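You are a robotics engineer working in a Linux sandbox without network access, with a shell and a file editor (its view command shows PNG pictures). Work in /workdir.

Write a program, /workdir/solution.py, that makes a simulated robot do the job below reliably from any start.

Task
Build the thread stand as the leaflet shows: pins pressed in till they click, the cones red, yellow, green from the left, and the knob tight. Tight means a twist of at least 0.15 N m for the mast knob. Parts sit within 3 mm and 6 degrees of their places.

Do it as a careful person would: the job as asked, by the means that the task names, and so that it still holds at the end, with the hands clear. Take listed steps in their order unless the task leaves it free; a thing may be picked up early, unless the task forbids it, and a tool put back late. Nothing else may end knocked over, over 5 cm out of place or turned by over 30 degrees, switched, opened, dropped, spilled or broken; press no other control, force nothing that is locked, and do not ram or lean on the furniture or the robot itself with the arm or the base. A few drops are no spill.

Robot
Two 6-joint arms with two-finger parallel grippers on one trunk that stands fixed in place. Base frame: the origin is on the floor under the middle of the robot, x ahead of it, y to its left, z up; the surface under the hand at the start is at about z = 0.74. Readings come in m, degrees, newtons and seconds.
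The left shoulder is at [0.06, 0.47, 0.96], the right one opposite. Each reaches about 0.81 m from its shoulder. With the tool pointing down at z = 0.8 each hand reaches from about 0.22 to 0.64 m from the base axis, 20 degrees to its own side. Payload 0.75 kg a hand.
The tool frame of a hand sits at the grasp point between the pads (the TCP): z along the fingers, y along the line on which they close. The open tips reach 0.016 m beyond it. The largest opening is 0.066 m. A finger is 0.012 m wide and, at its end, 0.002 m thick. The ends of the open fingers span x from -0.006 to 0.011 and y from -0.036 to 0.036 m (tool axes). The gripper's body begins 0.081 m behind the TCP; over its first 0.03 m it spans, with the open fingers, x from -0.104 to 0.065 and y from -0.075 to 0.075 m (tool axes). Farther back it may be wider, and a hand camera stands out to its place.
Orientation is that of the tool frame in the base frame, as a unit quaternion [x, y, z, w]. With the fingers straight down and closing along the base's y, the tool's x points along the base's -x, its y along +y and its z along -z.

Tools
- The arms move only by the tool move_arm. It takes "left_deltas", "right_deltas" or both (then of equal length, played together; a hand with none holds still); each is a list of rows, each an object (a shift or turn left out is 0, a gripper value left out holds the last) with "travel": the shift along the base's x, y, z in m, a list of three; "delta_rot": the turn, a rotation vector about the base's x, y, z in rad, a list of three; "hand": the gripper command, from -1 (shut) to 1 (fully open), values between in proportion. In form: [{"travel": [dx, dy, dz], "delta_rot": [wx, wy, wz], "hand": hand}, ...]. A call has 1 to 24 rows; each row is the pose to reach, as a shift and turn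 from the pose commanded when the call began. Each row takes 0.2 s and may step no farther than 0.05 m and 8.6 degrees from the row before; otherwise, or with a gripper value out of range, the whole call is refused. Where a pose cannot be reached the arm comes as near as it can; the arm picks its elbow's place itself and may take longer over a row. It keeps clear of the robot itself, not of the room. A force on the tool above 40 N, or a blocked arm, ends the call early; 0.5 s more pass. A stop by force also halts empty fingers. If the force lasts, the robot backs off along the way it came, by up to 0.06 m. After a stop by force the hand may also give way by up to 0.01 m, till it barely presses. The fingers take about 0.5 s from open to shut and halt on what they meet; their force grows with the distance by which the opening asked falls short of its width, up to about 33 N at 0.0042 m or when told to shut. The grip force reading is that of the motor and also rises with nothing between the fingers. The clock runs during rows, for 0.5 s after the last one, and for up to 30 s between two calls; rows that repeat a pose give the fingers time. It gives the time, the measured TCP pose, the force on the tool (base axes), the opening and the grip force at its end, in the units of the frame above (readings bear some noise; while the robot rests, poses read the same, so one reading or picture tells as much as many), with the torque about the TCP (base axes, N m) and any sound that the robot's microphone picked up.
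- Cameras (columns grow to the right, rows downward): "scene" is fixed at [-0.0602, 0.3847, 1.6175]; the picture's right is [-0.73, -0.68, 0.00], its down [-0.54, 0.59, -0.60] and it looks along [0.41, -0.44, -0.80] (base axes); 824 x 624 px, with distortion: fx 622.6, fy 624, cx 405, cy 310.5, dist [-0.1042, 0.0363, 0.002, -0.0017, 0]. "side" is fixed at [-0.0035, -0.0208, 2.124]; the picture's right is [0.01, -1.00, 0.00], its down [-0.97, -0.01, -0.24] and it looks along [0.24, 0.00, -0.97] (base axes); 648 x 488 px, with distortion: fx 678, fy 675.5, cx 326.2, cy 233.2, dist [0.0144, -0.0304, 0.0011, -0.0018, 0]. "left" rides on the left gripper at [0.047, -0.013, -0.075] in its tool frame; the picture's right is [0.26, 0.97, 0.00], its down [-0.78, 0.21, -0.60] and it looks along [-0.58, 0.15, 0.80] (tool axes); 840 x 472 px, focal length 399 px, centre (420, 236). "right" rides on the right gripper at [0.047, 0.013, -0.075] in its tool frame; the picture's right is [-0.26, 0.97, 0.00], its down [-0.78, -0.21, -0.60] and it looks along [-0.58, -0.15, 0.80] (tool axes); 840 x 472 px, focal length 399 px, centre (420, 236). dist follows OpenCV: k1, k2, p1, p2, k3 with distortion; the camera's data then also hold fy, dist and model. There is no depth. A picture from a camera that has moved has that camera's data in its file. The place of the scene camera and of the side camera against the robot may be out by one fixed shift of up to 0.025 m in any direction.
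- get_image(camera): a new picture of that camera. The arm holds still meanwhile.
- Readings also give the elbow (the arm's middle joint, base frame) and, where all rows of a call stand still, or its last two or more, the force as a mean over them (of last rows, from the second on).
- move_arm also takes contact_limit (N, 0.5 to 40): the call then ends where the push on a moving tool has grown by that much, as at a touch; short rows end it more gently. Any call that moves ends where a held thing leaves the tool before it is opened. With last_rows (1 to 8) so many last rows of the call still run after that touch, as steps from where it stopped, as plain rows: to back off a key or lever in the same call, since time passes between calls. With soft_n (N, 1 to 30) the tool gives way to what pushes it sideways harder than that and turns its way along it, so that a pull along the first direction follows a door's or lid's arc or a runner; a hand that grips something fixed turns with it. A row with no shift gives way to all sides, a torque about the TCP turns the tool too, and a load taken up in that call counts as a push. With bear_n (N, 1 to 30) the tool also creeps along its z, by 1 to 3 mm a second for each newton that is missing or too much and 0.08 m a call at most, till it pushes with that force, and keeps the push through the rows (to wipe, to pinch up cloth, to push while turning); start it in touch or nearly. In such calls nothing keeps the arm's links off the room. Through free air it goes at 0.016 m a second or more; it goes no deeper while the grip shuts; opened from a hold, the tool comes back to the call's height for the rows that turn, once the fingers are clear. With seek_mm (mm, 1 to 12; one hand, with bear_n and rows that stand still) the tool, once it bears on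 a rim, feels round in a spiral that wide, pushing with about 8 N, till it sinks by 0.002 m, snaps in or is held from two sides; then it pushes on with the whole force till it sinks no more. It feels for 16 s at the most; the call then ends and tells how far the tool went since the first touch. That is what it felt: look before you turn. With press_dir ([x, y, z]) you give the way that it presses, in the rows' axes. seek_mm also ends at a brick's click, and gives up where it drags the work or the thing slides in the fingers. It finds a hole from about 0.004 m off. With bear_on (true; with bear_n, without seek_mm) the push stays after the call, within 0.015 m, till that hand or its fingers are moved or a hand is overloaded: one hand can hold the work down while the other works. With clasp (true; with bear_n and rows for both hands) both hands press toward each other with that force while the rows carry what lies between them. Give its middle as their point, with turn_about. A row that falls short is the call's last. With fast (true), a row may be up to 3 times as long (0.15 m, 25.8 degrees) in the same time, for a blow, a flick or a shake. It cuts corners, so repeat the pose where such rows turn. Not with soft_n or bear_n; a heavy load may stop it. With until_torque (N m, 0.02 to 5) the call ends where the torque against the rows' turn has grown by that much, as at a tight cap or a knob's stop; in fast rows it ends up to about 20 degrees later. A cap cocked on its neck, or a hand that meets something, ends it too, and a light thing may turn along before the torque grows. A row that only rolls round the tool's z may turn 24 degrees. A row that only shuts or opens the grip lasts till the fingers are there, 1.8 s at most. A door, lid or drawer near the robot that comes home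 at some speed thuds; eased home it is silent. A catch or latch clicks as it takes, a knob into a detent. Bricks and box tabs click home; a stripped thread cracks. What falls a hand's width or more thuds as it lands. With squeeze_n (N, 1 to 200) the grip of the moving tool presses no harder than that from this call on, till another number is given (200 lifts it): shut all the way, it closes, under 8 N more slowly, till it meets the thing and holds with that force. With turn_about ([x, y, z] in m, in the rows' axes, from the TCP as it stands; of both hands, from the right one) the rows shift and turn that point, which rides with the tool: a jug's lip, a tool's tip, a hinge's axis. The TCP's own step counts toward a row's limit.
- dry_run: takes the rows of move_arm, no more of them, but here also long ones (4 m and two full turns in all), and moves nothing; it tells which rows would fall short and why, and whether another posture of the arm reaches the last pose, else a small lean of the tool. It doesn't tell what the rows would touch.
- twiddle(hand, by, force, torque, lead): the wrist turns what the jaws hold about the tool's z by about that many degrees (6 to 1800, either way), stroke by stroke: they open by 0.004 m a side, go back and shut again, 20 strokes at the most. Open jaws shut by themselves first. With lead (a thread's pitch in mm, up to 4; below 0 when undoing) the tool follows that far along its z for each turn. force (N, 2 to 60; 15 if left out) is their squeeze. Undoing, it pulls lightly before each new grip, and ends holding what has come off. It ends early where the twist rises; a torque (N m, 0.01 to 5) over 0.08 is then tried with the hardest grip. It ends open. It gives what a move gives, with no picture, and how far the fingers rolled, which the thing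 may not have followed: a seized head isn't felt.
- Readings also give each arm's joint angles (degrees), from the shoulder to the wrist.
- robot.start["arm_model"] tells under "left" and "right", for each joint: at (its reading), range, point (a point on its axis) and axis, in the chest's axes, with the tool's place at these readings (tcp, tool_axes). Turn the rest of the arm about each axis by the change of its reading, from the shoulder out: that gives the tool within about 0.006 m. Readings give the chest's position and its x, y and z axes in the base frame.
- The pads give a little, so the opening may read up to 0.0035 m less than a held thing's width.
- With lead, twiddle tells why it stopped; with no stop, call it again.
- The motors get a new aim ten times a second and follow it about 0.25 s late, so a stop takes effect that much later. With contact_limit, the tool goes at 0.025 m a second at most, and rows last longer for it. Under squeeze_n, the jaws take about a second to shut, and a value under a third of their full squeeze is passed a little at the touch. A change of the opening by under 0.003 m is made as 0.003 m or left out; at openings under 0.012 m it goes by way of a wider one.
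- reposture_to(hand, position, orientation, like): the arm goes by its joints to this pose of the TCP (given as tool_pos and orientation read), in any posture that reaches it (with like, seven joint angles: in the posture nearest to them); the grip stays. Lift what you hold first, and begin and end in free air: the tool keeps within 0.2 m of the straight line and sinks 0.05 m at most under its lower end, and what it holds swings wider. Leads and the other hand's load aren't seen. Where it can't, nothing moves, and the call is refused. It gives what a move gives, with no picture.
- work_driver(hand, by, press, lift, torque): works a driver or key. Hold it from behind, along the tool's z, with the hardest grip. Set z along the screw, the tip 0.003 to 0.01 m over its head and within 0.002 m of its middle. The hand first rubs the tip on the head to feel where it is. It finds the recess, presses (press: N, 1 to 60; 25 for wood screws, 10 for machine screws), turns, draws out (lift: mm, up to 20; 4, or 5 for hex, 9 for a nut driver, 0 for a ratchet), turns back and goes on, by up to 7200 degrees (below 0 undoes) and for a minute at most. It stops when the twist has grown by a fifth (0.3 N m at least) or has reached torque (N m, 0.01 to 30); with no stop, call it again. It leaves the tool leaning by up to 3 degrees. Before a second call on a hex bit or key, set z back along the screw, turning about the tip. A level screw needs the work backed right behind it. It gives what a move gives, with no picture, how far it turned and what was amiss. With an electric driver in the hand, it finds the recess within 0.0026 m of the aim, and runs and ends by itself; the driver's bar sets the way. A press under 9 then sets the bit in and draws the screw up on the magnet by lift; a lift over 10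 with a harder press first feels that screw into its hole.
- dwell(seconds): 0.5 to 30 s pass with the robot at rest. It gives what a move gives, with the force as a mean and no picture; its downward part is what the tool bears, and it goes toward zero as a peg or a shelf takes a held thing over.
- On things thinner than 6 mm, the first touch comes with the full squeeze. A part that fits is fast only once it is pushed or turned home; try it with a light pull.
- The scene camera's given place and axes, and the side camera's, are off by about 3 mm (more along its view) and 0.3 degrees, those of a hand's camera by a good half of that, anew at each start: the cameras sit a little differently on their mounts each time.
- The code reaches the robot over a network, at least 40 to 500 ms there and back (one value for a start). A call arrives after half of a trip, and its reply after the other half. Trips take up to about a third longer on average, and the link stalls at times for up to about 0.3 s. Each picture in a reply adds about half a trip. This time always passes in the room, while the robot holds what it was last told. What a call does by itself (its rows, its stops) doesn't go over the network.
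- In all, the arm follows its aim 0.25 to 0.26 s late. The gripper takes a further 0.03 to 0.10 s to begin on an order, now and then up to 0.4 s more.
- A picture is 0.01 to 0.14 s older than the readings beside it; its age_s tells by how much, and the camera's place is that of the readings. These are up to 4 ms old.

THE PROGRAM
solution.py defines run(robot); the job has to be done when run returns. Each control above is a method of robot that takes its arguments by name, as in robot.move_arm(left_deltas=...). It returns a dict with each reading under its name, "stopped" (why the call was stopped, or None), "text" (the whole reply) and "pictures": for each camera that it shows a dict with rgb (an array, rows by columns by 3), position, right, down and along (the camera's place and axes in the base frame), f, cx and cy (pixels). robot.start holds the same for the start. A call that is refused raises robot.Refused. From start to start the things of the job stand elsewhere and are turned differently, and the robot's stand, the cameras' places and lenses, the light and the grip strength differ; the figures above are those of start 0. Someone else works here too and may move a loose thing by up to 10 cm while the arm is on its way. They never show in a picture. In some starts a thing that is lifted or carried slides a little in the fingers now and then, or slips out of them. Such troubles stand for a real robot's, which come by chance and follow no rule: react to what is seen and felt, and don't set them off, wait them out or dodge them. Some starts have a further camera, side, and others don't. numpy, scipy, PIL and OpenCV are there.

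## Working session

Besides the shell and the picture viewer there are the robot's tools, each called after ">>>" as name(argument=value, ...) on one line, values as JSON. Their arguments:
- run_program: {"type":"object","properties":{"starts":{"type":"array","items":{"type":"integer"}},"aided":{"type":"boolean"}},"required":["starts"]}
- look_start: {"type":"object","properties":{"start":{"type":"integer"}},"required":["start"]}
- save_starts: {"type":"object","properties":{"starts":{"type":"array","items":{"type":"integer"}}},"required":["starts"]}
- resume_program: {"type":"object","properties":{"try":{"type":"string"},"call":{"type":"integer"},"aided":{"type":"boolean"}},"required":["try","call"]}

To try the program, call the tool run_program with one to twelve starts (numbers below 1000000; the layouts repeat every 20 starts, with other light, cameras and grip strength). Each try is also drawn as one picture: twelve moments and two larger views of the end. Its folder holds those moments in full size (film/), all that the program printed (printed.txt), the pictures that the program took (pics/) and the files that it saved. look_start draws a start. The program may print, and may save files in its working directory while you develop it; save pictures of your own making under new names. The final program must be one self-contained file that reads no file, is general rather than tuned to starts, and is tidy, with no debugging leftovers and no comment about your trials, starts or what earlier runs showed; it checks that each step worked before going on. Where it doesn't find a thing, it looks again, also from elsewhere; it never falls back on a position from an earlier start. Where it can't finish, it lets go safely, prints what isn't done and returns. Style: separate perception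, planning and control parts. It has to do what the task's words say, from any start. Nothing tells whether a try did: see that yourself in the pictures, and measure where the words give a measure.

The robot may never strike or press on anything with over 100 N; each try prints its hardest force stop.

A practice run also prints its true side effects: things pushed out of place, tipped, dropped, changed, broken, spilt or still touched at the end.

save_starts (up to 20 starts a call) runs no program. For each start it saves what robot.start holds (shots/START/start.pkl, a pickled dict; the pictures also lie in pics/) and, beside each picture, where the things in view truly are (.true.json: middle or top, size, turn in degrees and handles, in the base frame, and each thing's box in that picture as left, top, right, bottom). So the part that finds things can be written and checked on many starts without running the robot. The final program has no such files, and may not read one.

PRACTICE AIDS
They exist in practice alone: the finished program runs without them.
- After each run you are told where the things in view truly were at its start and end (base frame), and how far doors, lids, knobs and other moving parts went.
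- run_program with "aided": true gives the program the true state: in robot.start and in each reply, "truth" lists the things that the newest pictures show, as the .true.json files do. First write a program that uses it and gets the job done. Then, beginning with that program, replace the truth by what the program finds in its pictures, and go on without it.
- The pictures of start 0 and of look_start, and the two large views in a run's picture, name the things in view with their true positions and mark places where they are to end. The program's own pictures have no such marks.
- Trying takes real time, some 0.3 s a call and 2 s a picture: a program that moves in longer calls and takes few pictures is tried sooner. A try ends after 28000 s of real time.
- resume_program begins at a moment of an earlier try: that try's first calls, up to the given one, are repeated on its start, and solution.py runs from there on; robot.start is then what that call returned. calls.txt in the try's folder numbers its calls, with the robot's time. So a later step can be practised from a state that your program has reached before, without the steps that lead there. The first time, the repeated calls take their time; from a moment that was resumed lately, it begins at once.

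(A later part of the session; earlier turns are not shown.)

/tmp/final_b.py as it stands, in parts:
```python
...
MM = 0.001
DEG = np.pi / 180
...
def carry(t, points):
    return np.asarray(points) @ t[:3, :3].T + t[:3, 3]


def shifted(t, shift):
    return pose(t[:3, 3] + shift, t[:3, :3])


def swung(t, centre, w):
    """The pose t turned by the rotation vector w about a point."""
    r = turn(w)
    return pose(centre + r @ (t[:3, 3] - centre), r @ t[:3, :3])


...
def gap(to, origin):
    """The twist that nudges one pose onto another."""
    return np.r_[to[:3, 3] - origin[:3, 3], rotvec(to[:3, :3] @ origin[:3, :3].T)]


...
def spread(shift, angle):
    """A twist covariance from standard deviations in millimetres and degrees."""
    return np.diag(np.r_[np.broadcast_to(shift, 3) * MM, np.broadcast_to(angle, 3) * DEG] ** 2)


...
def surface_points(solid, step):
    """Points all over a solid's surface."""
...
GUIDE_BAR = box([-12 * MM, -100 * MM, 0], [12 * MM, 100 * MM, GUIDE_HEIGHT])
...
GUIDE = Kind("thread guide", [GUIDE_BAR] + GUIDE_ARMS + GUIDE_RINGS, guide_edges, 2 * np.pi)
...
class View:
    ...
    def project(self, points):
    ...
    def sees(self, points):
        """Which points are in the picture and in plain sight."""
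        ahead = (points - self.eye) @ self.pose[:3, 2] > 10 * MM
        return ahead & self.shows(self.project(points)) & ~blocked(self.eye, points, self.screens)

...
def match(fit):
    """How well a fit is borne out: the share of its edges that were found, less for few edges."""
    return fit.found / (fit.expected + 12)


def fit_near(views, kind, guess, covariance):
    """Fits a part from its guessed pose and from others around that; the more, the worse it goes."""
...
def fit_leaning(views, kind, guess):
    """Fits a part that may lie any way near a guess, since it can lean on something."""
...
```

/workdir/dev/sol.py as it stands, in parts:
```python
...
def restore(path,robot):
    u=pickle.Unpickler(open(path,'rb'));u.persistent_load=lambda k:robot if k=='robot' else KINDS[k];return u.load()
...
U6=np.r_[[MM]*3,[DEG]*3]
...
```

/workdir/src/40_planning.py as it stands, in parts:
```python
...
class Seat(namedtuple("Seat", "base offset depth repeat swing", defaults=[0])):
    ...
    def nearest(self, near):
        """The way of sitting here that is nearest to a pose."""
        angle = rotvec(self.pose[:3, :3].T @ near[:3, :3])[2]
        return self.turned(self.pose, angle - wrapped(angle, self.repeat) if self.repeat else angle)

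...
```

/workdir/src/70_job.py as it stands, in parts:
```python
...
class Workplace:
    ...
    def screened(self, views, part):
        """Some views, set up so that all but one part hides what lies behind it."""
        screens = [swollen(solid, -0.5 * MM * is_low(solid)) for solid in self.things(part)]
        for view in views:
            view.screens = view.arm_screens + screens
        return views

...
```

```bash
cd /workdir; cat src/20_perception.py; cat dev/sol.py dev/ed.py; grep -n "def dump_survey" -A12 src/*.py dev/*.py | head -40
```

```text
# ==================================================================================================
# Perception: pictures, and fitting shapes to their edges
# ==================================================================================================

# A set of sampled edges. Going outward over them, the named channel of the picture rises
# (sign 1), falls (-1) or just changes (0).
Trace = namedtuple("Trace", "edges channel sign")
Fit = namedtuple("Fit", "pose information found expected")

# Each colour is a list of soft limits (tone, value that rules it out, value that allows it). The
# tones are the logarithms of red over green, blue over green and brightness, less those of wood.
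RED, BLUE, BRIGHT = range(3)
USUAL_WOOD = (0.1, -0.22, 5.2)
GREY = [(BLUE, 0.07, 0.17), (RED, -0.24, -0.17), (RED, 0.06, -0.01)]
COLOURS = {"grey": GREY,
           "white": GREY + [(BRIGHT, -0.1, 0.12)],
           "dark": [(BLUE, 0.0, 0.1), (RED, -0.28, -0.2), (RED, 0.15, 0.05), (BRIGHT, -0.3, -0.55)],
           "black": [(BRIGHT, -1.0, -1.5), (RED, 0.8, 0.6), (RED, -0.45, -0.3)],
           "red": [(RED, 0.6, 0.85)],
           "green": [(RED, -0.35, -0.55), (BLUE, 0.05, -0.1)],
           "yellow": [(BLUE, -0.55, -0.8), (RED, 0.3, 0.2)],
           "orange": [(RED, 0.12, 0.22), (RED, 0.85, 0.7), (BLUE, -0.12, -0.28)]}


class View:
    """One picture and the pose of its camera, with a mask and solids that hide parts of the scene."""

    def __init__(self, picture):
        self.rgb = picture["rgb"].astype(np.float32)
        self.size = np.array(self.rgb.shape[1::-1])
        self.focal = np.array([picture["f"], picture.get("fy", picture["f"])])
        self.centre = np.array([picture["cx"], picture["cy"]]) - 0.5
        self.distortion = np.asarray(picture.get("dist", np.zeros(5)), float)
        axes = np.array([picture["right"], picture["down"], picture["along"]]).T
        self.read_pose = pose(picture["position"], Rotation.from_matrix(axes).as_matrix())
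        self.pose = self.read_pose
        self.hidden = np.zeros(self.rgb.shape[:2], np.uint8)
        self.taken = np.zeros_like(self.hidden)           # the pixels of things that are accounted for
        self.screens, self.arm_screens = [], []
        self.is_placed = False
        self.channels = {"colour": self.rgb}

    @property
    def eye(self):
        return self.pose[:3, 3]

    def channel(self, name):
        """The picture as one quantity; the colour ratios do not depend on shading."""
        if name not in self.channels:
            r, g, b = cv2.split(cv2.GaussianBlur(self.rgb, (0, 0), 0.7) + 10)
            self.channels["light"] = 60 * np.log((r + g + b) / 3 + 10)
            self.channels["blue"] = 400 * np.clip((b - r) / (b + r), -0.2, 0.12)
        return self.channels[name]

    def likeness(self, colour):
        """How much each pixel is of a colour, from 0 to 1, judged against the board's wood."""
        if "tones" not in self.channels:
            r, g, b = cv2.split(np.log(cv2.GaussianBlur(self.rgb, (0, 0), 0.8) + 8))
            tones = np.dstack([r - g, b - g, (r + g + b) / 3])
            board = surface_points(box([-0.15, -0.39, MM], [0.16, 0.39, MM]), 10 * MM)
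            board = board[(np.abs(board[:, :2]) > PLATE_HALF).any(1)]
            pixels = np.rint(self.project(board[self.sees(board)])).astype(int)
            wood = np.median(tones[pixels[:, 1], pixels[:, 0]], axis=0) if len(pixels) > 20 else USUAL_WOOD
            self.channels["tones"] = tones - np.float32(wood)
        limits = [(self.channels["tones"][..., tone] - no) / (yes - no) for tone, no, yes in COLOURS[colour]]
        return np.clip(limits, 0, 1).prod(0)

    def project(self, points):
        local = (np.asarray(points) - self.eye) @ self.pose[:3, :3]
        flat = local[..., :2] / np.maximum(local[..., 2:], 2 * MM)
        if self.distortion.any():
            k1, k2, p1, p2, k3 = self.distortion
            x, y = flat[..., 0], flat[..., 1]
            rr = np.minimum(x * x + y * y, 1.2)
            gain = 1 + rr * (k1 + rr * (k2 + rr * k3))
            flat = np.stack([x * gain + 2 * p1 * x * y + p2 * (rr + 2 * x * x),
                             y * gain + 2 * p2 * x * y + p1 * (rr + 2 * y * y)], -1)
        return flat * self.focal + self.centre

    def shows(self, pixels):
        """Which pixels lie inside the picture and are not masked."""
        inside = ((pixels > 2) & (pixels < self.size - 3)).all(-1)
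        at = np.clip(np.rint(pixels), 0, self.size - 1).astype(int)
        return inside & (self.hidden[at[..., 1], at[..., 0]] == 0)

    def sees(self, points):
        """Which points are in the picture and in plain sight."""
        ahead = (points - self.eye) @ self.pose[:3, 2] > 10 * MM
        return ahead & self.shows(self.project(points)) & ~blocked(self.eye, points, self.screens)

    def sample(self, image, pixels):
        at = np.asarray(pixels, np.float32)
        return cv2.remap(image, at[..., 0], at[..., 1], cv2.INTER_LINEAR,
                         borderMode=cv2.BORDER_REPLICATE)

    def mask(self, mask, points, margin):
        """Marks in a mask the convex body spanned by some points."""
        ahead = points[(points - self.eye) @ self.pose[:3, 2] > 4 * MM]
        if len(ahead) >= 3:
            hull = cv2.convexHull(np.clip(self.project(ahead), -9000, 9000).astype(np.int32))
            cv2.fillConvexPoly(mask, hull, 1)
            cv2.polylines(mask, [hull], True, 1, 2 * margin)

    def normals(self, edges, t):
        """The pixels of sampled edges at the pose t, and their outward normals in the picture."""
        at = self.project(carry(t, edges[:, :3]))
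        along = unit(self.project(carry(t, edges[:, :3] + 1e-4 * edges[:, 3:6])) - at)
        outward = self.project(carry(t, edges[:, :3] + 1e-4 * edges[:, 6:])) - at
        normal = along[:, ::-1] * [1, -1]
        return at, normal * np.where((normal * outward).sum(1) < 0, -1, 1)[:, None]


def match_edges(view, trace, t, reach):
    """Looks across each sampled edge for the step in the picture that belongs to it.

    Returns the model points, pixels and normals of the matches, and how many were in sight.
    """
    edges = trace.edges[view.sees(carry(t, trace.edges[:, :3]))]
    if not len(edges):
        return np.empty((0, 3)), np.empty((0, 2)), np.empty((0, 2)), 0
    at, normal = view.normals(edges, t)
    offsets = np.arange(-reach - 1.5, reach + 1.6, 0.5)
    across = at[:, None] + offsets[:, None] * normal[:, None]
    along = (normal[:, ::-1] * [1, -1])[:, None]
    profile = sum(view.sample(view.channel(trace.channel), across + s * along) for s in (-1, 0, 1)) / 3
    step, offsets = profile[:, 4:] - profile[:, :-4], offsets[2:-2]
    if step.ndim == 3:
        step = np.linalg.norm(step, axis=2) / 1.7
    else:
        step = step * trace.sign if trace.sign else np.abs(step)
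    before, here, after = step[:, :-2], step[:, 1:-1], step[:, 2:]
    score = np.where((here >= before) & (here >= after) & (here > 5), here, 0)
    best = np.argmax(score * np.exp(-0.5 * (offsets[1:-1] / reach) ** 2), axis=1)
    pick = np.arange(len(at)), best
    bend = np.minimum(before[pick] - 2 * here[pick] + after[pick], -1e-6)
    pixels = at + normal * (offsets[best + 1] + 0.25 * (before[pick] - after[pick]) / bend)[:, None]
    good = (score[pick] > 0) & view.shows(pixels)
    return edges[good, :3], pixels[good], normal[good], len(edges)


def fit_shape(views, shape, guess, covariance, reaches, start=None):
    """Fits the pose of a rigid shape to one or more views, with a prior about `guess`.

    shape(eye) lists the traces seen from a point in the shape's own frame. The edges are
    looked for within each of the `reaches` (pixels) in turn.
    """
    t = guess if start is None else start
    prior = np.linalg.inv(covariance)
    for reach in reaches:
        matches = [(view, match_edges(view, trace, t, reach)) for view in views
                   for trace in shape(carry(inverse(t), view.eye))]
        scale = max(reach / 3, 0.8)
        for _ in range(4):
            misses, slopes = [np.empty(0)], [np.empty((0, 6))]
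            for view, (points, pixels, normals, _) in matches:
                points = carry(t, points)
                at = view.project(points)
                slope = np.stack([((view.project(points + 1e-5 * axis) - at) * normals).sum(1) / 1e-5
                                  for axis in (X, Y, Z)], 1)
                misses.append(((at - pixels) * normals).sum(1))
                slopes.append(np.hstack([slope, np.cross(points - t[:3, 3], slope)]))
            miss, slope = np.concatenate(misses), np.vstack(slopes)
            weight = 1 / (1 + (miss / scale) ** 2) ** 2 / scale ** 2
            information = slope.T @ (slope * weight[:, None])
            t = nudged(t, -np.linalg.solve(information + prior,
                                           slope.T @ (weight * miss) + prior @ gap(t, guess)))
    return Fit(t, information, int((np.abs(miss) < 1.2).sum()), sum(m[3] for _, m in matches))


def best_shift(view, traces, poses, span, stride=2):
    """Slides a shape's outline over the picture, at each of some poses, to where it fits best.

    Returns the best of the poses, the shift in pixels and the mean edge strength there.
    """
    gradients = {}
    for name in {trace.channel for trace in traces}:
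        smooth = cv2.GaussianBlur(view.channel(name), (0, 0), stride)
        gradient = np.stack([cv2.Sobel(smooth, cv2.CV_32F, 1, 0), cv2.Sobel(smooth, cv2.CV_32F, 0, 1)], -1)
        gradient *= ((view.hidden == 0) / (np.linalg.norm(gradient, axis=2) + 20))[..., None]
        gradients[name] = np.pad(gradient, ((1, 1), (1, 1), (0, 0)))
    steps = np.arange(-span, span + 1, stride)
    shifts = np.stack(np.meshgrid(steps, steps), -1).reshape(-1, 2)
    results = []
    for t in poses:
        score, count = np.zeros(len(shifts)), 1
        for trace in traces:
            at, normal = view.normals(trace.edges, t)
            near = ((at > -span) & (at < view.size + span)).all(1)
            cell = np.clip(np.rint(at[near]).astype(int) + shifts[:, None] + 1, 0, view.size + 1)
            rise = (gradients[trace.channel][cell[..., 1], cell[..., 0]] * normal[near]).sum(2)
            score += (rise * trace.sign if trace.sign else np.abs(rise)).sum(1)
            count += view.shows(at).sum()
        results.append((score.max(), t, shifts[score.argmax()], count))
    score, t, shift, count = max(results, key=lambda result: result[0])
    return t, shift, score / count


# ---- the fingers, and the landmarks that place a camera -------------------------------------------

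def finger_shape(opening, channel):
    edges = [line(*finger_points(edge, sign, opening), outward, count) for sign in (1, -1)
             for edge, outward, count in zip(FINGER_EDGES, (-sign * Y, -sign * Y, Z), (16, 6, 14))]
    return lambda eye: [Trace(np.vstack(edges), channel, int(channel == "light"))]


def find_mount(view, side, opening):
    """The true pose of a hand's camera in the tool frame, from the fingers in its picture."""
    view.pose = camera_mount(side)
    to_tool = lever(-view.eye)
    covariance = to_tool @ spread(1.2, 0.17) @ to_tool.T
    traces = finger_shape(opening, "light")(view.eye)
    _, shift, _ = best_shift(view, traces, [pose()], 24)
    sideways = view.pose[:3, :2] @ (shift / view.focal) * norm(TIP - view.eye)
    rough = fit_shape([view], finger_shape(opening, "light"), pose(), covariance, (8, 5, 3), pose(sideways))
    fit = fit_shape([view], finger_shape(opening, "colour"), pose(), covariance, (2, 2), rough.pose)
    if fit.found < 0.6 * fit.expected:
        return Fit(view.pose, np.linalg.inv(spread(1.2, 0.17)), 0, fit.expected)
    return fit._replace(pose=inverse(fit.pose) @ view.pose,
                        information=to_tool.T @ (fit.information / 4 + np.linalg.inv(covariance)) @ to_tool)


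def hide_fingers(view, tool, opening, margin=7):
    for sign in (1, -1):
        for hull in FINGER_HULLS:
            view.mask(view.hidden, carry(tool, finger_points(hull, sign, opening)), margin)


def find_plate(view):
    """Roughly where the stand seems to be in a picture: a blue rectangle with wood around it."""
    cell = 4 * MM
    x, y = np.meshgrid(np.arange(-0.35, 0.35, cell), np.arange(-0.45, 0.45, cell))
    ground = np.stack([x, y, np.full_like(x, PLATE_TOP)], -1)
    pixels = view.project(ground)
    seen = view.shows(pixels)
    blue = view.sample(view.channel("blue"), pixels)
    if seen.mean() < 0.1:
        return None
    blue = np.float32(np.tanh((blue - np.mean(np.percentile(blue[seen], [10, 90]))) / 15) * seen)
    around = np.stack(np.meshgrid(*[np.arange(-48, 49) * cell] * 2), -1)
    results = []
    for yaw in np.radians(np.arange(-24, 25, 4)):
        beyond = (np.abs(around @ turn(Z * yaw)[:2, :2]) - PLATE_HALF).max(-1)
        inside, border = beyond < 0, (beyond > 8 * MM) & (beyond < 40 * MM)
        score = cv2.filter2D(blue, -1, np.float32(inside / inside.sum() - border / border.sum()),
                             borderType=cv2.BORDER_CONSTANT)
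        results.append((score.max(), ground.reshape(-1, 3)[score.argmax()], yaw))
    score, place, yaw = max(results, key=lambda result: result[0])
    return pose(place - PLATE_TOP * Z, turn(Z * yaw)) if score > 0.7 else None


def board_rim(eye):
    rim = np.vstack(rectangle(BOARD_MIDDLE, BOARD_HALF, 14 * MM))
    behind_leaflet = (rim[:, 6] > 0.5) & (np.abs(rim[:, 1]) < 0.24)
    return rim[(facing(rim, eye) < 0) & ~behind_leaflet]


def rough_landmarks(eye, near_level=None):
    """The outlines of the blue plate on the wooden board, and of the board on the table.

    The plate's colour may end at the top or at the foot of a wall that faces the camera, so those
    edges are taken at `near_level`, or left out.
    """
    plate = np.vstack(rectangle(PLATE_TOP * Z, PLATE_HALF, 8 * MM))
    near = facing(plate, eye) > 0.05
    if near_level is None:
        plate = plate[~near]
    else:
        plate[near, 2] = near_level
    holes = np.vstack([ring(hole, HOLE_RADIUS, 8) for hole in HOLES])
    return [Trace(plate, "blue", -1), Trace(np.vstack([board_rim(eye), holes]), "blue", 1)]


def fine_landmarks(eye):
    """The sharp edges of the plate, its holes and its socket, and the rim of the board."""
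    plate = np.vstack(rectangle(PLATE_TOP * Z, PLATE_HALF, 7 * MM))
    side = facing(plate, eye)
    edges = [plate[(side < 0) | (side > 0.12)], board_rim(eye)]
    edges += [ring(hole, HOLE_RADIUS, 10) for hole in HOLES]
    edges += rectangle(SOCKET, SOCKET_OUTER, 5 * MM) + rectangle(SOCKET, SOCKET_INNER, 5 * MM)
    return [Trace(np.vstack(edges), "colour", 0)]


def find_camera(view, covariance):
    """Fits a camera's pose to the landmarks, given the covariance of its present pose.

    The fit's information matrix is that of a twist of the camera.
    """
    predicted = view.pose
    to_origin = lever(-view.eye)
    prior = to_origin @ covariance @ to_origin.T
    sigma = np.sqrt(np.diag(covariance))
    doubt = view.focal[0] * (sigma[3:].max() + sigma[:3].max() / max(view.eye[2], 0.1))
    seen = find_plate(view) if doubt > 12 else None
    fits = []
    for reaches, level in (((), None), ((12, 8, 5), None), ((24, 16, 10, 5), PLATE_TOP), ((24, 16, 10, 5), 0.0)):
        rough = pose() if seen is None else seen
        if reaches:
            rough = fit_shape([view], lambda eye: rough_landmarks(eye, level), pose(), prior, reaches, rough).pose
        fits.append(fit_shape([view], fine_landmarks, pose(), prior, (6, 4, 2.5, 2), rough))
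        if fits[-1].found > 0.9 * fits[-1].expected:
            break
    best = max(fits, key=lambda fit: fit.found)
    # A much weaker prior leaves the picture's own word, which is what the calibration needs.
    fit = fit_shape([view], fine_landmarks, best.pose, 100 * prior, (2,))
    return fit._replace(pose=inverse(fit.pose) @ predicted,
                        information=to_origin.T @ fit.information @ to_origin)


# ---- the parts ------------------------------------------------------------------------------------

RESTING = spread([2, 2, 0.4], [0.3, 0.3, 2])              # the doubt about a part that rests on something


def part_shape(kind):
    def shape(eye):
        edges = np.vstack(kind.edges(eye))
        hidden = blocked(eye, edges[:, :3], kind.solids, -2.6 * MM if kind.solids[0].is_round else -0.4 * MM)
        return [Trace(edges[~hidden], "colour", 0)]
    return shape


def fit_part(views, kind, guess, covariance, reaches=(9, 6, 4, 2.5, 2), start=None):
    """Fits a part's pose near a guess; the turn of a round part about its axis is left alone."""
    if not kind.repeat:
        free = np.eye(6)
        free[3:, 3:] -= 0.999 * np.outer(guess[:3, 2], guess[:3, 2])
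        covariance = free @ covariance @ free
    return fit_shape(views, part_shape(kind), guess, covariance, reaches, start)


def spot(views, kind, stance, count):
    """The likeliest poses for a part in a stance, by the colours on level cuts through it."""
    cell = 2 * MM
    x, y = np.meshgrid(np.arange(-0.2, 0.36, cell), np.arange(-0.5, 0.46, cell))
    floor = np.dstack([x, y, ground(np.dstack([x, y]))])
    solids = placed(kind.solids, stance.pose)
    steps = int(np.hypot(*np.vstack([surface_points(s, 0.05) for s in solids]).T[:2]).max() / cell) + 8
    around = np.stack(np.meshgrid(*[np.arange(-steps, steps + 1) * cell] * 2, [0.0]), -1).reshape(-1, 3)
    yaws = np.radians(np.arange(0, 360 if is_oblong(kind, stance.pose) else 1, 5))
    scores = np.zeros((len(yaws), *x.shape), np.float32)
    for height, colour, bordered in stance.cuts:
        level = floor + height * MM * Z
        total, weight = np.zeros(x.shape, np.float32), np.full(x.shape, 0.2, np.float32)
        for view in views:
            pixels = view.project(level)
            seen = view.shows(pixels) & (view.sample(view.taken, pixels) == 0)
            seen = seen * np.minimum(0.3 / np.linalg.norm(level - view.eye, axis=2), 1.2) ** 3
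            total += view.sample(view.likeness(colour), pixels) * seen
            weight += seen
        cut = [s for s in solids if distances(s.pose[None, :3, 3] * [1, 1, 0] + height * MM * Z, [s])[0] < 0]
        for score, yaw in zip(scores, yaws):
            beyond = distances(around @ turn(Z * yaw) + height * MM * Z, cut).reshape(2 * steps + 1, -1)
            inside, border = beyond < 0, (beyond > 4 * MM) & (beyond < 14 * MM)
            kernel = np.float32(inside / inside.sum() - bordered * border / border.sum()) / len(stance.cuts)
            score += cv2.filter2D(total / weight, -1, kernel, borderType=cv2.BORDER_CONSTANT)
    beside = (x > -0.16) & (x < np.where(np.abs(y) < 0.23, 0.168, 0.32)) & (y > -0.47) & (y < 0.43)
    best, headings = scores.max(0) * np.where(floor[..., 2] < 0, 0.6 * beside, 1), yaws[scores.argmax(0)]
    poses = []
    while len(poses) < count and best.max() > 0.16:
        at = np.unravel_index(best.argmax(), best.shape)
        poses.append(pose(floor[at], turn(Z * headings[at])) @ stance.pose)
        best[np.hypot(x - x[at], y - y[at]) < 12 * MM] = 0
    return poses


def match(fit):
    """How well a fit is borne out: the share of its edges that were found, less for few edges."""
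    return fit.found / (fit.expected + 12)


def fit_near(views, kind, guess, covariance):
    """Fits a part from its guessed pose and from others around that; the more, the worse it goes."""
    starts = np.random.default_rng(0).normal(size=(30, 6)) @ np.linalg.cholesky(covariance).T
    best = fit_part(views, kind, guess, covariance, (12, 8, 5, 3, 2))
    for tried, twist in enumerate(starts):
        if match(best) > 0.85 - 0.01 * tried:
            break
        best = max(best, fit_part(views, kind, guess, covariance, start=nudged(guess, 1.3 * twist)), key=match)
    return best


def middle(kind, t):
    """The place of the middle of a part's axis."""
    return carry(t, max(solid.pose[2, 3] + solid.half[2] for solid in kind.solids) / 2 * Z)


def turned_round(kind, t):
    """The pose of a part turned half round the vertical through its middle."""
    return swung(t, middle(kind, t), np.pi * Z)


def right_way_up(views, fit):
    """The fit of a pin, or a clearly better one with its ends swapped, since they look much alike."""
    swapped = [fit.pose @ pose((PIN_LENGTH + share * PEG_LENGTH) * Z, turn(np.pi * X)) for share in (0, 0.5, 1)]
    other = max((fit_part(views, PIN, t, spread(1.5, 1)) for t in swapped), key=match)
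    return other if match(other) > match(fit) + 0.02 else fit


def fit_resting(views, kind, guess, shift=5):
    """Fits a part that rests on something level, trying the turns that its colours cannot tell."""
    guesses = [guess]
    if kind is not GUIDE and is_oblong(kind, guess):
        guesses.append(turned_round(kind, guess))
    elif kind is HOLDER:
        guesses = [guess @ pose(rotation=turn(Z * angle)) for angle in np.radians([0, 15, 30])]
    doubt = spread([shift, shift, 0.4], [0.3, 0.3, 6])
    return max((fit_part(views, kind, t, doubt) for t in guesses), key=match)


def fit_leaning(views, kind, guess):
    """Fits a part that may lie any way near a guess, since it can lean on something."""
    centre, random = middle(kind, guess), np.random.default_rng(0)
    views = [view for view in views if view.sees(centre[None])[0]]
    views.sort(key=lambda view: norm(view.eye - centre))
    swing = 12 * DEG if kind in (PIN, MAST, GUIDE) else 45 * DEG
    starts = [shifted(swung(t, centre, swing * random.normal(size=3)), (3 * random.normal(size=3) + 2 * Z) * MM)
              for t in [guess, turned_round(kind, guess)] * 24]
    rough = sorted((fit_part(views[:3], kind, t, spread(8, 15), (14, 9, 5, 3)) for t in starts), key=match)
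    fit = max((fit_near(views, kind, fit.pose, spread(2, 6)) for fit in rough[-3:]), key=match)
    return right_way_up(views, fit) if kind is PIN else fit
exec(open('/workdir/dev/lib.py').read())
import rec,os,time
KINDS={k.name:k for k in(PIN,HOLDER,CONE,MAST,GUIDE,KNOB)}
class Pk(pickle.Pickler):
    def persistent_id(s,o): return o.name if isinstance(o,Kind) else 'robot' if isinstance(o,(rec.Recorder,rec.Replayer)) else None
def save(obj,robot):
    if isinstance(robot,rec.Recorder): Pk(open(f'ck{robot.n}.pkl','wb')).dump(obj);print('[ck %d]'%robot.n)
def restore(path,robot):
    u=pickle.Unpickler(open(path,'rb'));u.persistent_load=lambda k:robot if k=='robot' else KINDS[k];return u.load()
def resume(robot):
    """dev/resume.txt: run and call"""
    a=open('/workdir/dev/resume.txt').read().split()
    if robot.start['time_s']==0 if 'time_s' in robot.start else False: return rec.Recorder(robot),None
    r=rec.Recorder(robot,int(a[1]));return r,restore(f'/workdir/runs/{a[0]}/ck{a[1]}.pkl',r)
U6=np.r_[[MM]*3,[DEG]*3]
def truth(r,name,near=None):
    T=[t for t in r.get('truth',[]) if t['name']==name];return T
def tpin(r,name="spool pin",f=lambda t:abs(t["centre"][1])<.18 and t["centre"][0]>.33): return [(t["centre"],t.get("tilt")) for t in r.get("truth",[]) if t["name"]==name and f(t)][-1:]
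def sub(path,a,b,n=1):
    path='/workdir/src/'+path if not path.startswith('/') else path
    s=open(path).read();assert s.count(a)>=1,(path,a);open(path,'w').write(s.replace(a,b) if n==0 else s.replace(a,b,n))
def between(path,a,b,new):
    """replaces from the start of a up to (not including) b"""
    path='/workdir/src/'+path
    s=open(path).read();i=s.index(a);j=s.index(b,i+len(a)) if b else len(s);open(path,'w').write(s[:i]+new+s[j:])
dev/lib.py:64:def dump_survey(w,views):
dev/lib.py-65-    import sol,copy
dev/lib.py-66-    d=os.environ.get('SURVEY_DIR') or ('.' if 'runs' in os.getcwd() else None)
dev/lib.py-67-    if d is None or not hasattr(w.link.robot,'n'): return
dev/lib.py-68-    V=[]
dev/lib.py-69-    for v in views:
dev/lib.py-70-        u=copy.copy(v);u.rgb=cv2.imencode('.png',np.uint8(v.rgb))[1];u.channels={};u.screens=[];V.append(u)
dev/lib.py-71-    r=w.link.reading;w.link.reading={k:x for k,x in r.items() if k!='pictures'}
dev/lib.py-72-    sol.Pk(open(f'{d}/rc{w.link.robot.n}.pkl','wb')).dump((w,V));w.link.reading=r
```

```bash
cd /workdir; cat src/50_control.py; cat src/00_head.py
```

```text
# ==================================================================================================
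# Control
# ==================================================================================================

CLICKS = ("snap", "click")


class Link:
    """Makes the calls to the robot, and keeps its latest readings and the sounds that it heard."""

    def __init__(self, robot):
        self.robot, self.reading, self.sounds = robot, robot.start, []

    def ask(self, tool, **arguments):
        try:
            reply = getattr(self.robot, tool)(**arguments)
        except self.robot.Refused as refusal:
            raise Setback(f"the robot refused a call: {refusal}") from refusal
        if reply.get("heard"):
            self.sounds.append(reply["heard"])
        return reply

    def call(self, tool, **arguments):
        self.reading = self.ask(tool, **arguments)
        return self.reading

    def picture(self, camera):
        return self.ask("get_image", camera=camera)["pictures"][camera]

    def heard(self, *words):
        return any(word in sound for sound in self.sounds for word in words)


class Hand:
    """Moves one arm. Its joints trail their commands by a play that depends on the way they last
    turned, so the commands lead by as much, and what is left is taken out by the readings."""

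    PLAY = np.radians([0.14, 0.35, 0.22, 0.21, 0.17, 0.18])
    PLAY_BY_LOAD = np.radians([0, 0.07, 0.03, 0, 0, 0])   # these three for each N m
    SAG_BY_LOAD = np.radians([0, 0.16, 0.1, 0, 0, 0])
    GIVE = np.radians([1.2, 0.22, 0.25, 5.5, 1.5, 5.5])
    GRID = np.stack(np.meshgrid(*[np.linspace(-1, 1, 13)] * 3), -1).reshape(-1, 3)

    def __init__(self, link, arm):
        self.link, self.arm, self.name, self.chain = link, arm, arm.name, arm.chain
        self.aim = self.command(self.q, 0)                # the standing command to the joints
        self.load, self.hold = None, None                 # the part in the fingers, and its pose in the tool frame
        self.grasp, self.origin, self.first_hold = None, None, None       # how and where that was taken

    @property
    def q(self):
        """The joint angles, refined by the tool's place, which is read more finely."""
        q = np.radians(self.link.reading[f"{self.name}_joint angles"])[JOINTS]
        slope = self.chain.slope(q)[:3]
        miss = self.link.reading[f"{self.name}_tool_pos"] - self.chain.forward(q)[:3, 3]
        return q + slope.T @ np.linalg.solve(slope @ slope.T + 0.03 * np.eye(3), miss)

    @property
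    def tool(self):
        return self.arm.tool(self.q)

    @property
    def opening(self):
        return self.link.reading[f"{self.name}_width"]

    @property
    def force(self):
        """How hard the tool seems to bear down, in newtons; friction in the joints adds to it."""
        reading = self.link.reading
        return reading.get(f"{self.name}_mean force", reading[f"{self.name}_wrist_force"])[2]

    def grips(self, grasp):
        return -5 * MM < self.opening - grasp.width < 5 * MM

    def points(self):
        """Points all over the gripper and its load, in the tool frame."""
        solids = placed(self.load.kind.solids, self.hold) if self.load else []
        return np.vstack([gripper_points(self.opening)] + [surface_points(solid, 12 * MM) for solid in solids])

    def miss(self, goal, point):
        """The shift that a point of the tool still has to make to lie as it does at a tool pose."""
        return carry(goal, point) - carry(self.tool, point)

    def height(self, goal, point):
        return -self.miss(goal, point)[2]

    def slope(self, point):
        return np.kron(np.eye(2), self.arm.calibration.frame(self.name)[:3, :3]) @ self.chain.slope(self.q, point)

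    def play(self, q):
        return self.PLAY + self.PLAY_BY_LOAD * np.abs(self.chain.weight_torques(q))

    def command(self, q, way):
        """The command that holds a posture after the joints have turned forward (1) or back (-1)."""
        return q + self.play(q) * way - self.SAG_BY_LOAD * self.chain.weight_torques(q)

    def send(self, poses, **options):
        """Plays the rows from one commanded pose through some more, and waits on the last."""
        steps = poses[:1]
        for start, end in zip(poses, poses[1:]):
            twist = gap(end, start)
            pieces = int(1 + max(norm(twist[:3]) / 0.048, norm(twist[3:]) / (8.4 * DEG)))
            steps += [nudged(start, twist * (i + 1) / pieces) for i in range(pieces)]
        steps.append(steps[-1])
        for first in range(1, len(steps), 24):
            twists = [gap(t, steps[first - 1]) for t in steps[first:first + 24]]
            rows = [{"travel": twist[:3].tolist(), "delta_rot": twist[3:].tolist()} for twist in twists]
            stopped = self.link.call("move_arm", **{f"{self.name}_deltas": rows}, **options)["stopped"]
            if stopped:
                self.aim = self.command(self.q, 0)
                raise Stopped(f"the {self.name} arm {stopped}")

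    def aim_at(self, commands, **options):
        self.send([self.chain.forward(command) for command in [self.aim, *commands]], **options)
        self.aim = commands[-1]

    def set_fingers(self, opening, squeeze=200):
        row = {"hand": float(np.clip(2 * opening / FULL_OPENING - 1, -1, 1))}
        self.link.call("move_arm", **{f"{self.name}_deltas": [row, row]}, squeeze_n=squeeze)

    # ---- through free air ----

    def timed(self, path, step):
        """Resamples a joint path into rows of about `step`, with a gentle start and end."""
        tools = [self.chain.forward(q) for q in path]
        twists = np.array([gap(b, a) for a, b in zip(tools, tools[1:])])
        lengths = np.maximum(np.linalg.norm(twists[:, :3], axis=1), 0.28 * np.linalg.norm(twists[:, 3:], axis=1))
        run = np.r_[0, np.cumsum(lengths + 1e-9)]
        count = int(np.ceil(run[-1] / step + (2 if run[-1] > step else 0)))
        pace = np.cumsum([min(i + 1, count - i, 3) for i in range(count)])
        return np.array([np.interp(run[-1] * pace / pace[-1], run, angles) for angles in np.transpose(path)]).T

    def move(self, path, step=30 * MM, **options):
        """Runs through a joint path from the present posture."""
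        if path is None:
            raise Setback(f"the {self.name} arm has no way to its goal")
        last, way, commands = self.q, np.zeros(6), []
        for q in self.timed([last, *path], step):
            way, last = np.where(np.abs(q - last) > 0.01 * DEG, np.sign(q - last), way), q
            commands.append(self.command(q, way))
        self.aim_at(commands, **options)
        self.aim = self.aim + np.abs(way) * (self.q - last)

    def glide(self, goal, step=12 * MM, **options):
        """Moves the tool along a straight line."""
        self.move(straight_path(self.arm, self.tool, goal), step, **options)

    def back_off(self, distance=65 * MM):
        """Draws the tool back, or else up, as far as the arm has room to."""
        for share, way in product((1, 0.7, 0.4), [Z] if self.load else [-self.tool[:3, 2], Z]):
            path = straight_path(self.arm, self.tool, shifted(self.tool, share * distance * way))
            if path is not None:
                return self.move(path, 12 * MM)

    # ---- by small steps ----

    def shift(self, shift):
        """Shifts the command without turning it."""
        self.aim = self.aim + np.linalg.solve(self.slope(TIP), np.r_[shift, 0, 0, 0])
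        self.send([pose(), pose(shift @ self.arm.calibration.frame(self.name)[:3, :3])])

    def steer(self, goal, point, push=None):
        """One small step of a point of the tool toward its goal.

        The robot follows turns only coarsely, so the command is just shifted, by as much as takes
        up the play of the joints concerned. With `push` the tool may be in touch, and the step is
        planned for bearing down with so many newtons.
        """
        q, slope, want = self.q, self.slope(point), self.miss(goal, point)
        follow, give, play = np.linalg.inv(slope)[:, :3], self.GIVE * slope[2], self.play(q)
        lead, shift = self.aim - self.command(q, 0) + give * (push or 0), want
        for span in np.array([9, 2.4, 0.6]) * MM:
            shifts = shift + span * self.GRID
            leads = lead + shifts @ follow.T
            turns = leads - np.clip(leads, -play, play)
            errors = np.c_[(turns @ slope[:3].T - want) * [1, 1, 0.4], 0.04 * turns, 0.06 * (shifts - want)]
            best = np.argmin((errors ** 2).sum(1))
            shift = shifts[best]
        self.shift(shift)
        turned = self.q - q
        short = turns[best] - turned
        if push is not None:
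            short -= give * (slope[2] @ short) / (slope[2] @ give)
        self.aim = self.aim - 0.6 * short
        if push is None:
            self.aim = np.where(np.abs(turned) > 0.15 * DEG, self.command(self.q, np.sign(turned)), self.aim)

    def approach(self, goal, point, way=Z, tolerance=0.7 * MM):
        """Brings a point of the tool to its goal with a run-up from the side `way`."""
        across = unit(np.cross(Z, carry(goal, point) - self.arm.shoulder))
        for tries in range(4):
            self.glide(shifted(goal, 19 * MM * way + 3 * MM * across), 8 * MM)
            self.glide(shifted(goal, 9 * MM * way + 1 * MM * across), 5 * MM)
            for distance, aside in ((5, 0.4), (2.3, 0), (0, 0)):
                self.steer(shifted(goal, (distance * way + aside * across) * MM), point)
            if norm(np.cross(self.miss(goal, point), way)) < tolerance * (1 + tries / 3):
                return

    # ---- in touch ----

    def softness(self, point):
        """How far the command has to sink for each newton of push."""
        slope = self.slope(point)[2]
        return slope @ (self.GIVE * slope)

    def push(self, point, more):
        """Bears down harder, by leading each joint as far as it will give."""
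        self.aim_at([self.aim - self.GIVE * self.slope(point)[2] * more])

    def lower(self, goal, point, floor, force=7, step=2 * MM, axis=Z):
        """Lowers a point of the tool along an axis through its goal, to the height `floor` over
        that or till it bears on something with about `force`. Returns the height that it came to."""
        height, push, softness, free = self.height(goal, point), 0, self.softness(point), np.clip(self.force, 0, 3)
        for _ in range(60):
            borne, aside = self.force - free, norm(self.miss(shifted(goal, height * axis), point))
            if height < floor or (push > 1 and borne > force) or push > 1.6 * force:
                break
            if push == 0 or (push < 2 and borne < 2.5 and aside > 0.7 * MM):
                asked = min(step, height - floor + MM)
                self.steer(shifted(goal, (height - asked) * axis), point, 0)
            elif push < 3 and borne < 6:
                asked = 2.2 * MM
                self.shift(-asked * axis)
            else:
                asked = force / 4 * softness
                self.push(point, force / 4)
            sunk = height - self.height(goal, point)
            dbg("      lower %.1f" % push, -self.miss(goal, point) / MM, self.force, tload(self))  # DEBUG
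            height, push = height - sunk, 0 if sunk > asked / 2 else push + (asked - sunk) / softness
        return height

    def press(self, goal, point, force):
        """Presses harder by steps, keeping a point of the tool over its goal, till something
        clicks or the force reads that high."""
        for _ in range(36):
            if self.force > force or self.link.heard(*CLICKS):
                break
            slope, aside = self.slope(point)[:3], self.miss(goal, point) * [1, 1, 0]
            more = np.interp(norm(aside), [MM, 3 * MM], [2.5, 0.5])
            self.shift(0.8 * aside - more * slope @ (self.GIVE * slope[2]))
            dbg("      press", -self.miss(goal, point) / MM, self.force, self.link.sounds, tpin(self.link.reading))  # DEBUG

    def ease(self):
        """Takes the push off the tool, and takes it back down if it rises."""
        height = self.tool[2, 3]
        self.aim_at([self.command(self.q, 0.7 * np.clip(-self.slope(TIP)[2] / 0.15, -1, 1))])
        for _ in range(4):
            if self.tool[2, 3] > height + 0.8 * MM:
                dbg("      risen", (self.tool[2, 3] - height) / MM)  # DEBUG
                self.shift(-3 * MM * Z)
"""Builds the thread stand: pins, holders, cones, mast, thread guide and knob.

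The file runs from the bottom layer up: geometry, the kit's shapes, perception, arm
calibration, planning, control, and the job itself. Lengths are in metres. Places are in the
stand frame: origin on the board under the middle of the base plate, x toward the mast socket,
y to the left, z up.
"""
from collections import Counter, namedtuple
from functools import lru_cache
from itertools import islice, product, takewhile

import cv2
import numpy as np
from scipy.linalg import block_diag
from scipy.spatial.transform import Rotation

MM = 0.001
DEG = np.pi / 180
X, Y, Z = np.eye(3)
TWIST_UNITS = np.repeat([MM, DEG], 3)  # DEBUG


class Setback(Exception):
    """A step did not work out; the message says what was seen or felt."""


class Stopped(Setback):
    """The robot ended a move early."""


class DeadEnd(Exception):
    """Trying again would not help."""


# ==================================================================================================
# Geometry
# ==================================================================================================

def unit(v):
    v = np.asarray(v, float)
    return v / np.maximum(np.linalg.norm(v, axis=-1, keepdims=True), 1e-12)


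def norm(v):
    return float(np.linalg.norm(v))


def skew(v):
    return np.array([[0, -v[2], v[1]], [v[2], 0, -v[0]], [-v[1], v[0], 0]])


def turn(w):
    """The rotation matrix of a rotation vector."""
    angle = norm(w)
    if angle < 1e-12:
        return np.eye(3)
    k = skew(w) / angle
    return np.eye(3) + np.sin(angle) * k + (1 - np.cos(angle)) * k @ k


def rotvec(rotation):
    return Rotation.from_matrix(rotation).as_rotvec()


def pose(place=(0, 0, 0), rotation=None):
    t = np.eye(4)
    t[:3, 3] = place
    if rotation is not None:
        t[:3, :3] = rotation
    return t


def inverse(t):
    return pose(-t[:3, :3].T @ t[:3, 3], t[:3, :3].T)


def carry(t, points):
    return np.asarray(points) @ t[:3, :3].T + t[:3, 3]


def shifted(t, shift):
    return pose(t[:3, 3] + shift, t[:3, :3])


def swung(t, centre, w):
    """The pose t turned by the rotation vector w about a point."""
    r = turn(w)
    return pose(centre + r @ (t[:3, 3] - centre), r @ t[:3, :3])


def nudged(t, twist):
    """The pose t shifted by twist[:3] and turned about its own origin by twist[3:]."""
    return pose(t[:3, 3] + twist[:3], turn(twist[3:]) @ t[:3, :3])


def gap(to, origin):
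    """The twist that nudges one pose onto another."""
    return np.r_[to[:3, 3] - origin[:3, 3], rotvec(to[:3, :3] @ origin[:3, :3].T)]


def lever(arm):
    """Maps a twist about one point to the same motion about a point that lies `arm` from it."""
    m = np.eye(6)
    m[:3, 3:] = -skew(arm)
    return m


def spread(shift, angle):
    """A twist covariance from standard deviations in millimetres and degrees."""
    return np.diag(np.r_[np.broadcast_to(shift, 3) * MM, np.broadcast_to(angle, 3) * DEG] ** 2)


def heading(t):
    return np.arctan2(t[1, 0], t[0, 0])


def lean(t):
    """The angle between a pose's z axis and the vertical."""
    return np.arccos(np.clip(t[2, 2], -1, 1))


def wrapped(angle, period=2 * np.pi):
    return (angle + period / 2) % period - period / 2
```

```bash
cd /workdir; cat dev/lib.py | head -62; cat > /tmp/hang.py <<'E'
import sys;sys.path.insert(0,'/workdir/dev')
from sol import *
import time
w,V=restore('runs/055_start62/rc1017.pkl',None)
for v in V:
    v.rgb=cv2.imdecode(v.rgb,1).astype(np.float32);v.channels={'colour':v.rgb}
g=[p for p in w.parts if p.kind is GUIDE][0]
print(g.last_pose[:3,3]/MM,g.goal.place/MM,len(V))
w.screened(V,g)
t0=g.goal.nearest(g.last_pose)
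top=g.goal.place+g.goal.depth/2*Z
for tilt in [(0,25,0),(0,-25,0),(25,0,0),(-25,0,0)]:
    t=swung(shifted(t0,g.goal.depth/2*Z),top,np.array(tilt)*DEG)
    s=time.time();f=fit_near(V,GUIDE,t,spread(3,6))
    print(tilt,round(match(f),2),f.expected,gap(f.pose,t0)/U6,round(time.time()-s,1))
s=time.time();f=fit_leaning(V,GUIDE,g.last_pose);print(round(match(f),2),f.expected,gap(f.pose,t0)/U6,round(time.time()-s,1))
ims=[]
for v in V:
    if v.sees(top[None]+[0,0,0.02])[0] or 1:
        im=np.uint8(v.rgb).copy()
        for p in v.project(carry(t0,surface_points(GUIDE_BAR,5*MM))): cv2.circle(im,tuple(int(x) for x in p),1,(0,255,255),-1)
        ims.append(cv2.resize(im,(420,236)))
while len(ims)%4: ims.append(ims[0]*0)
cv2.imwrite('/tmp/hang.png',np.vstack([np.hstack(ims[i:i+4]) for i in range(0,len(ims),4)])[...,::-1])
E
python /tmp/hang.py
```

```text
import glob,pickle,sys
for _f in sorted(glob.glob('/workdir/src/*.py')): exec(compile(open(_f).read(),_f,'exec'))
np.set_printoptions(precision=2,suppress=True,linewidth=200)
def draw(view,items,scale=1,mask=True):
    """items: (edges or points, pose, colour)"""
    im=np.uint8(view.rgb[:,:,::-1]).copy()
    if mask:
        cs,_=cv2.findContours(view.hidden,cv2.RETR_LIST,cv2.CHAIN_APPROX_NONE);cv2.drawContours(im,cs,-1,(0,255,255),1)
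    if scale!=1: im=cv2.resize(im,None,fx=scale,fy=scale,interpolation=cv2.INTER_CUBIC)
    for e,t,c in items:
        if len(e)==0: continue
        for u in view.project(carry(t,np.asarray(e)[:,:3])):
            if np.abs(u).max()<5000: cv2.circle(im,tuple(np.int32(np.rint((u+.5)*scale-.5))),1,c,-1)
    return im
def tile(ims,cols,out='/tmp/m.png'):
    H=max(i.shape[0] for i in ims);W=max(i.shape[1] for i in ims)
    ims=[cv2.copyMakeBorder(i,0,H-i.shape[0],0,W-i.shape[1],0) for i in ims]
    while len(ims)%cols: ims.append(np.zeros_like(ims[0]))
    cv2.imwrite(out,np.vstack([np.hstack(ims[i:i+cols]) for i in range(0,len(ims),cols)]))
def up(im): return cv2.rotate(im,cv2.ROTATE_180)
def cviews(run):
    V,T=pickle.load(open('/workdir/'+run+'/cv.pkl','rb'));out=[]
    for n,d in V:
        v=View.__new__(View);v.__dict__=d;v.rgb=np.float32(v.rgb);v.channels={"colour":v.rgb};v.screens=[];v.name=n;out.append(v)
    D={(t['name'],tuple(t['centre'])):t for tt in T if tt for t in tt}
    b=np.array([k[1] for k in D if k[0]=='stand base'][0]);b[2]=.749
    return out,[(k[0],np.array(k[1])-b,t) for k,t in D.items()]
def rect(v,origin,ex,ey,xr,yr,s=6,grid=10):
    """plane picture; xr,yr in mm; ey points up"""
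    xs=np.arange(xr[0],xr[1],1/s);ys=np.arange(yr[1],yr[0],-1/s);a,b=np.meshgrid(xs,ys)
    P=origin+(a[...,None]*ex+b[...,None]*ey)*MM;u=np.float32(v.project(P))
    im=np.uint8(np.clip(cv2.remap(v.rgb,u[...,0],u[...,1],cv2.INTER_CUBIC),0,255))[:,:,::-1].copy()
    if grid:
        for x in range(int(np.ceil(xr[0]/grid))*grid,xr[1],grid):
            for y in range(int(np.ceil(yr[0]/grid))*grid,yr[1],grid):
                cv2.circle(im,(int((x-xr[0])*s),int((yr[1]-y)*s)),2 if x and y else 3,(255,0,0) if x and y else (255,0,255),-1)
    return im
_shown=[0]
def show(views,kind,t):
    """saves crops of the views with the fitted outline"""
    ims=[]
    for v in views:
        e=part_shape(kind)(carry(inverse(t),v.eye))[0].edges
        if not len(e): continue
        u=v.project(carry(t,e[:,:3]));s=v.sees(carry(t,e[:,:3]))
        im=draw(v,[(e[s],t,(0,0,255)),(e[~s],t,(255,128,0))],2,False)
        lo=np.clip(2*u.min(0)-70,0,2*v.size-80).astype(int);hi=np.clip(2*u.max(0)+70,lo+80,2*v.size).astype(int)
        c=up(im[lo[1]:hi[1],lo[0]:hi[0]]);k=min(400/c.shape[0],500/c.shape[1]);ims.append(cv2.resize(c,None,fx=k,fy=k,interpolation=cv2.INTER_AREA))
    if ims and 'runs' in os.getcwd(): _shown[0]+=1;tile(ims,len(ims),'s%03d.jpg'%_shown[0]);return 's%03d'%_shown[0]
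import os
def dbg(*a):
    if 'runs' in os.getcwd():
        with open('dbg.txt','a') as f: print(*a,file=f)
    else: print(*a)
TRUE_NAMES={'pin':'spool pin','holder':'cone holder','cone':'serger cone','mast':'square mast','thread guide':'thread guide','knob':'mast knob'}
def tload(h,kind=None):
    kind=kind or (h.load and h.load.kind)
    r=h.link.reading;T=[t for t in r.get('truth',[]) if kind and t['name']==TRUE_NAMES[kind.name]]
    if not T: return ''
    t=min(T,key=lambda t:norm(np.array(t['centre'])-r[h.name+'_tool_pos']));return (t['centre'],t.get('tilt'),t.get('yaw'))
def checkpoint(w):
    import sol
[ 40.44  -1.16 266.63] [ 42.76   0.15 200.37] 16
(0, 25, 0) 0.35 957 [-8.39 -0.27  8.51  0.14 22.13 -0.36] 28.1
(0, -25, 0) 0.87 1000 [  1.19  -0.5   12.6    0.15 -28.56  -0.77] 1.0
(25, 0, 0) 0.35 1020 [-1.74 -5.1  12.78 13.56 -4.45  4.92] 29.2
(-25, 0, 0) 0.33 1014 [  3.25  -0.69   4.65 -16.79 -14.87  -5.24] 30.3
0.33 794 [  0.55  -2.43  71.65  15.94  18.75 170.75] 37.6
```

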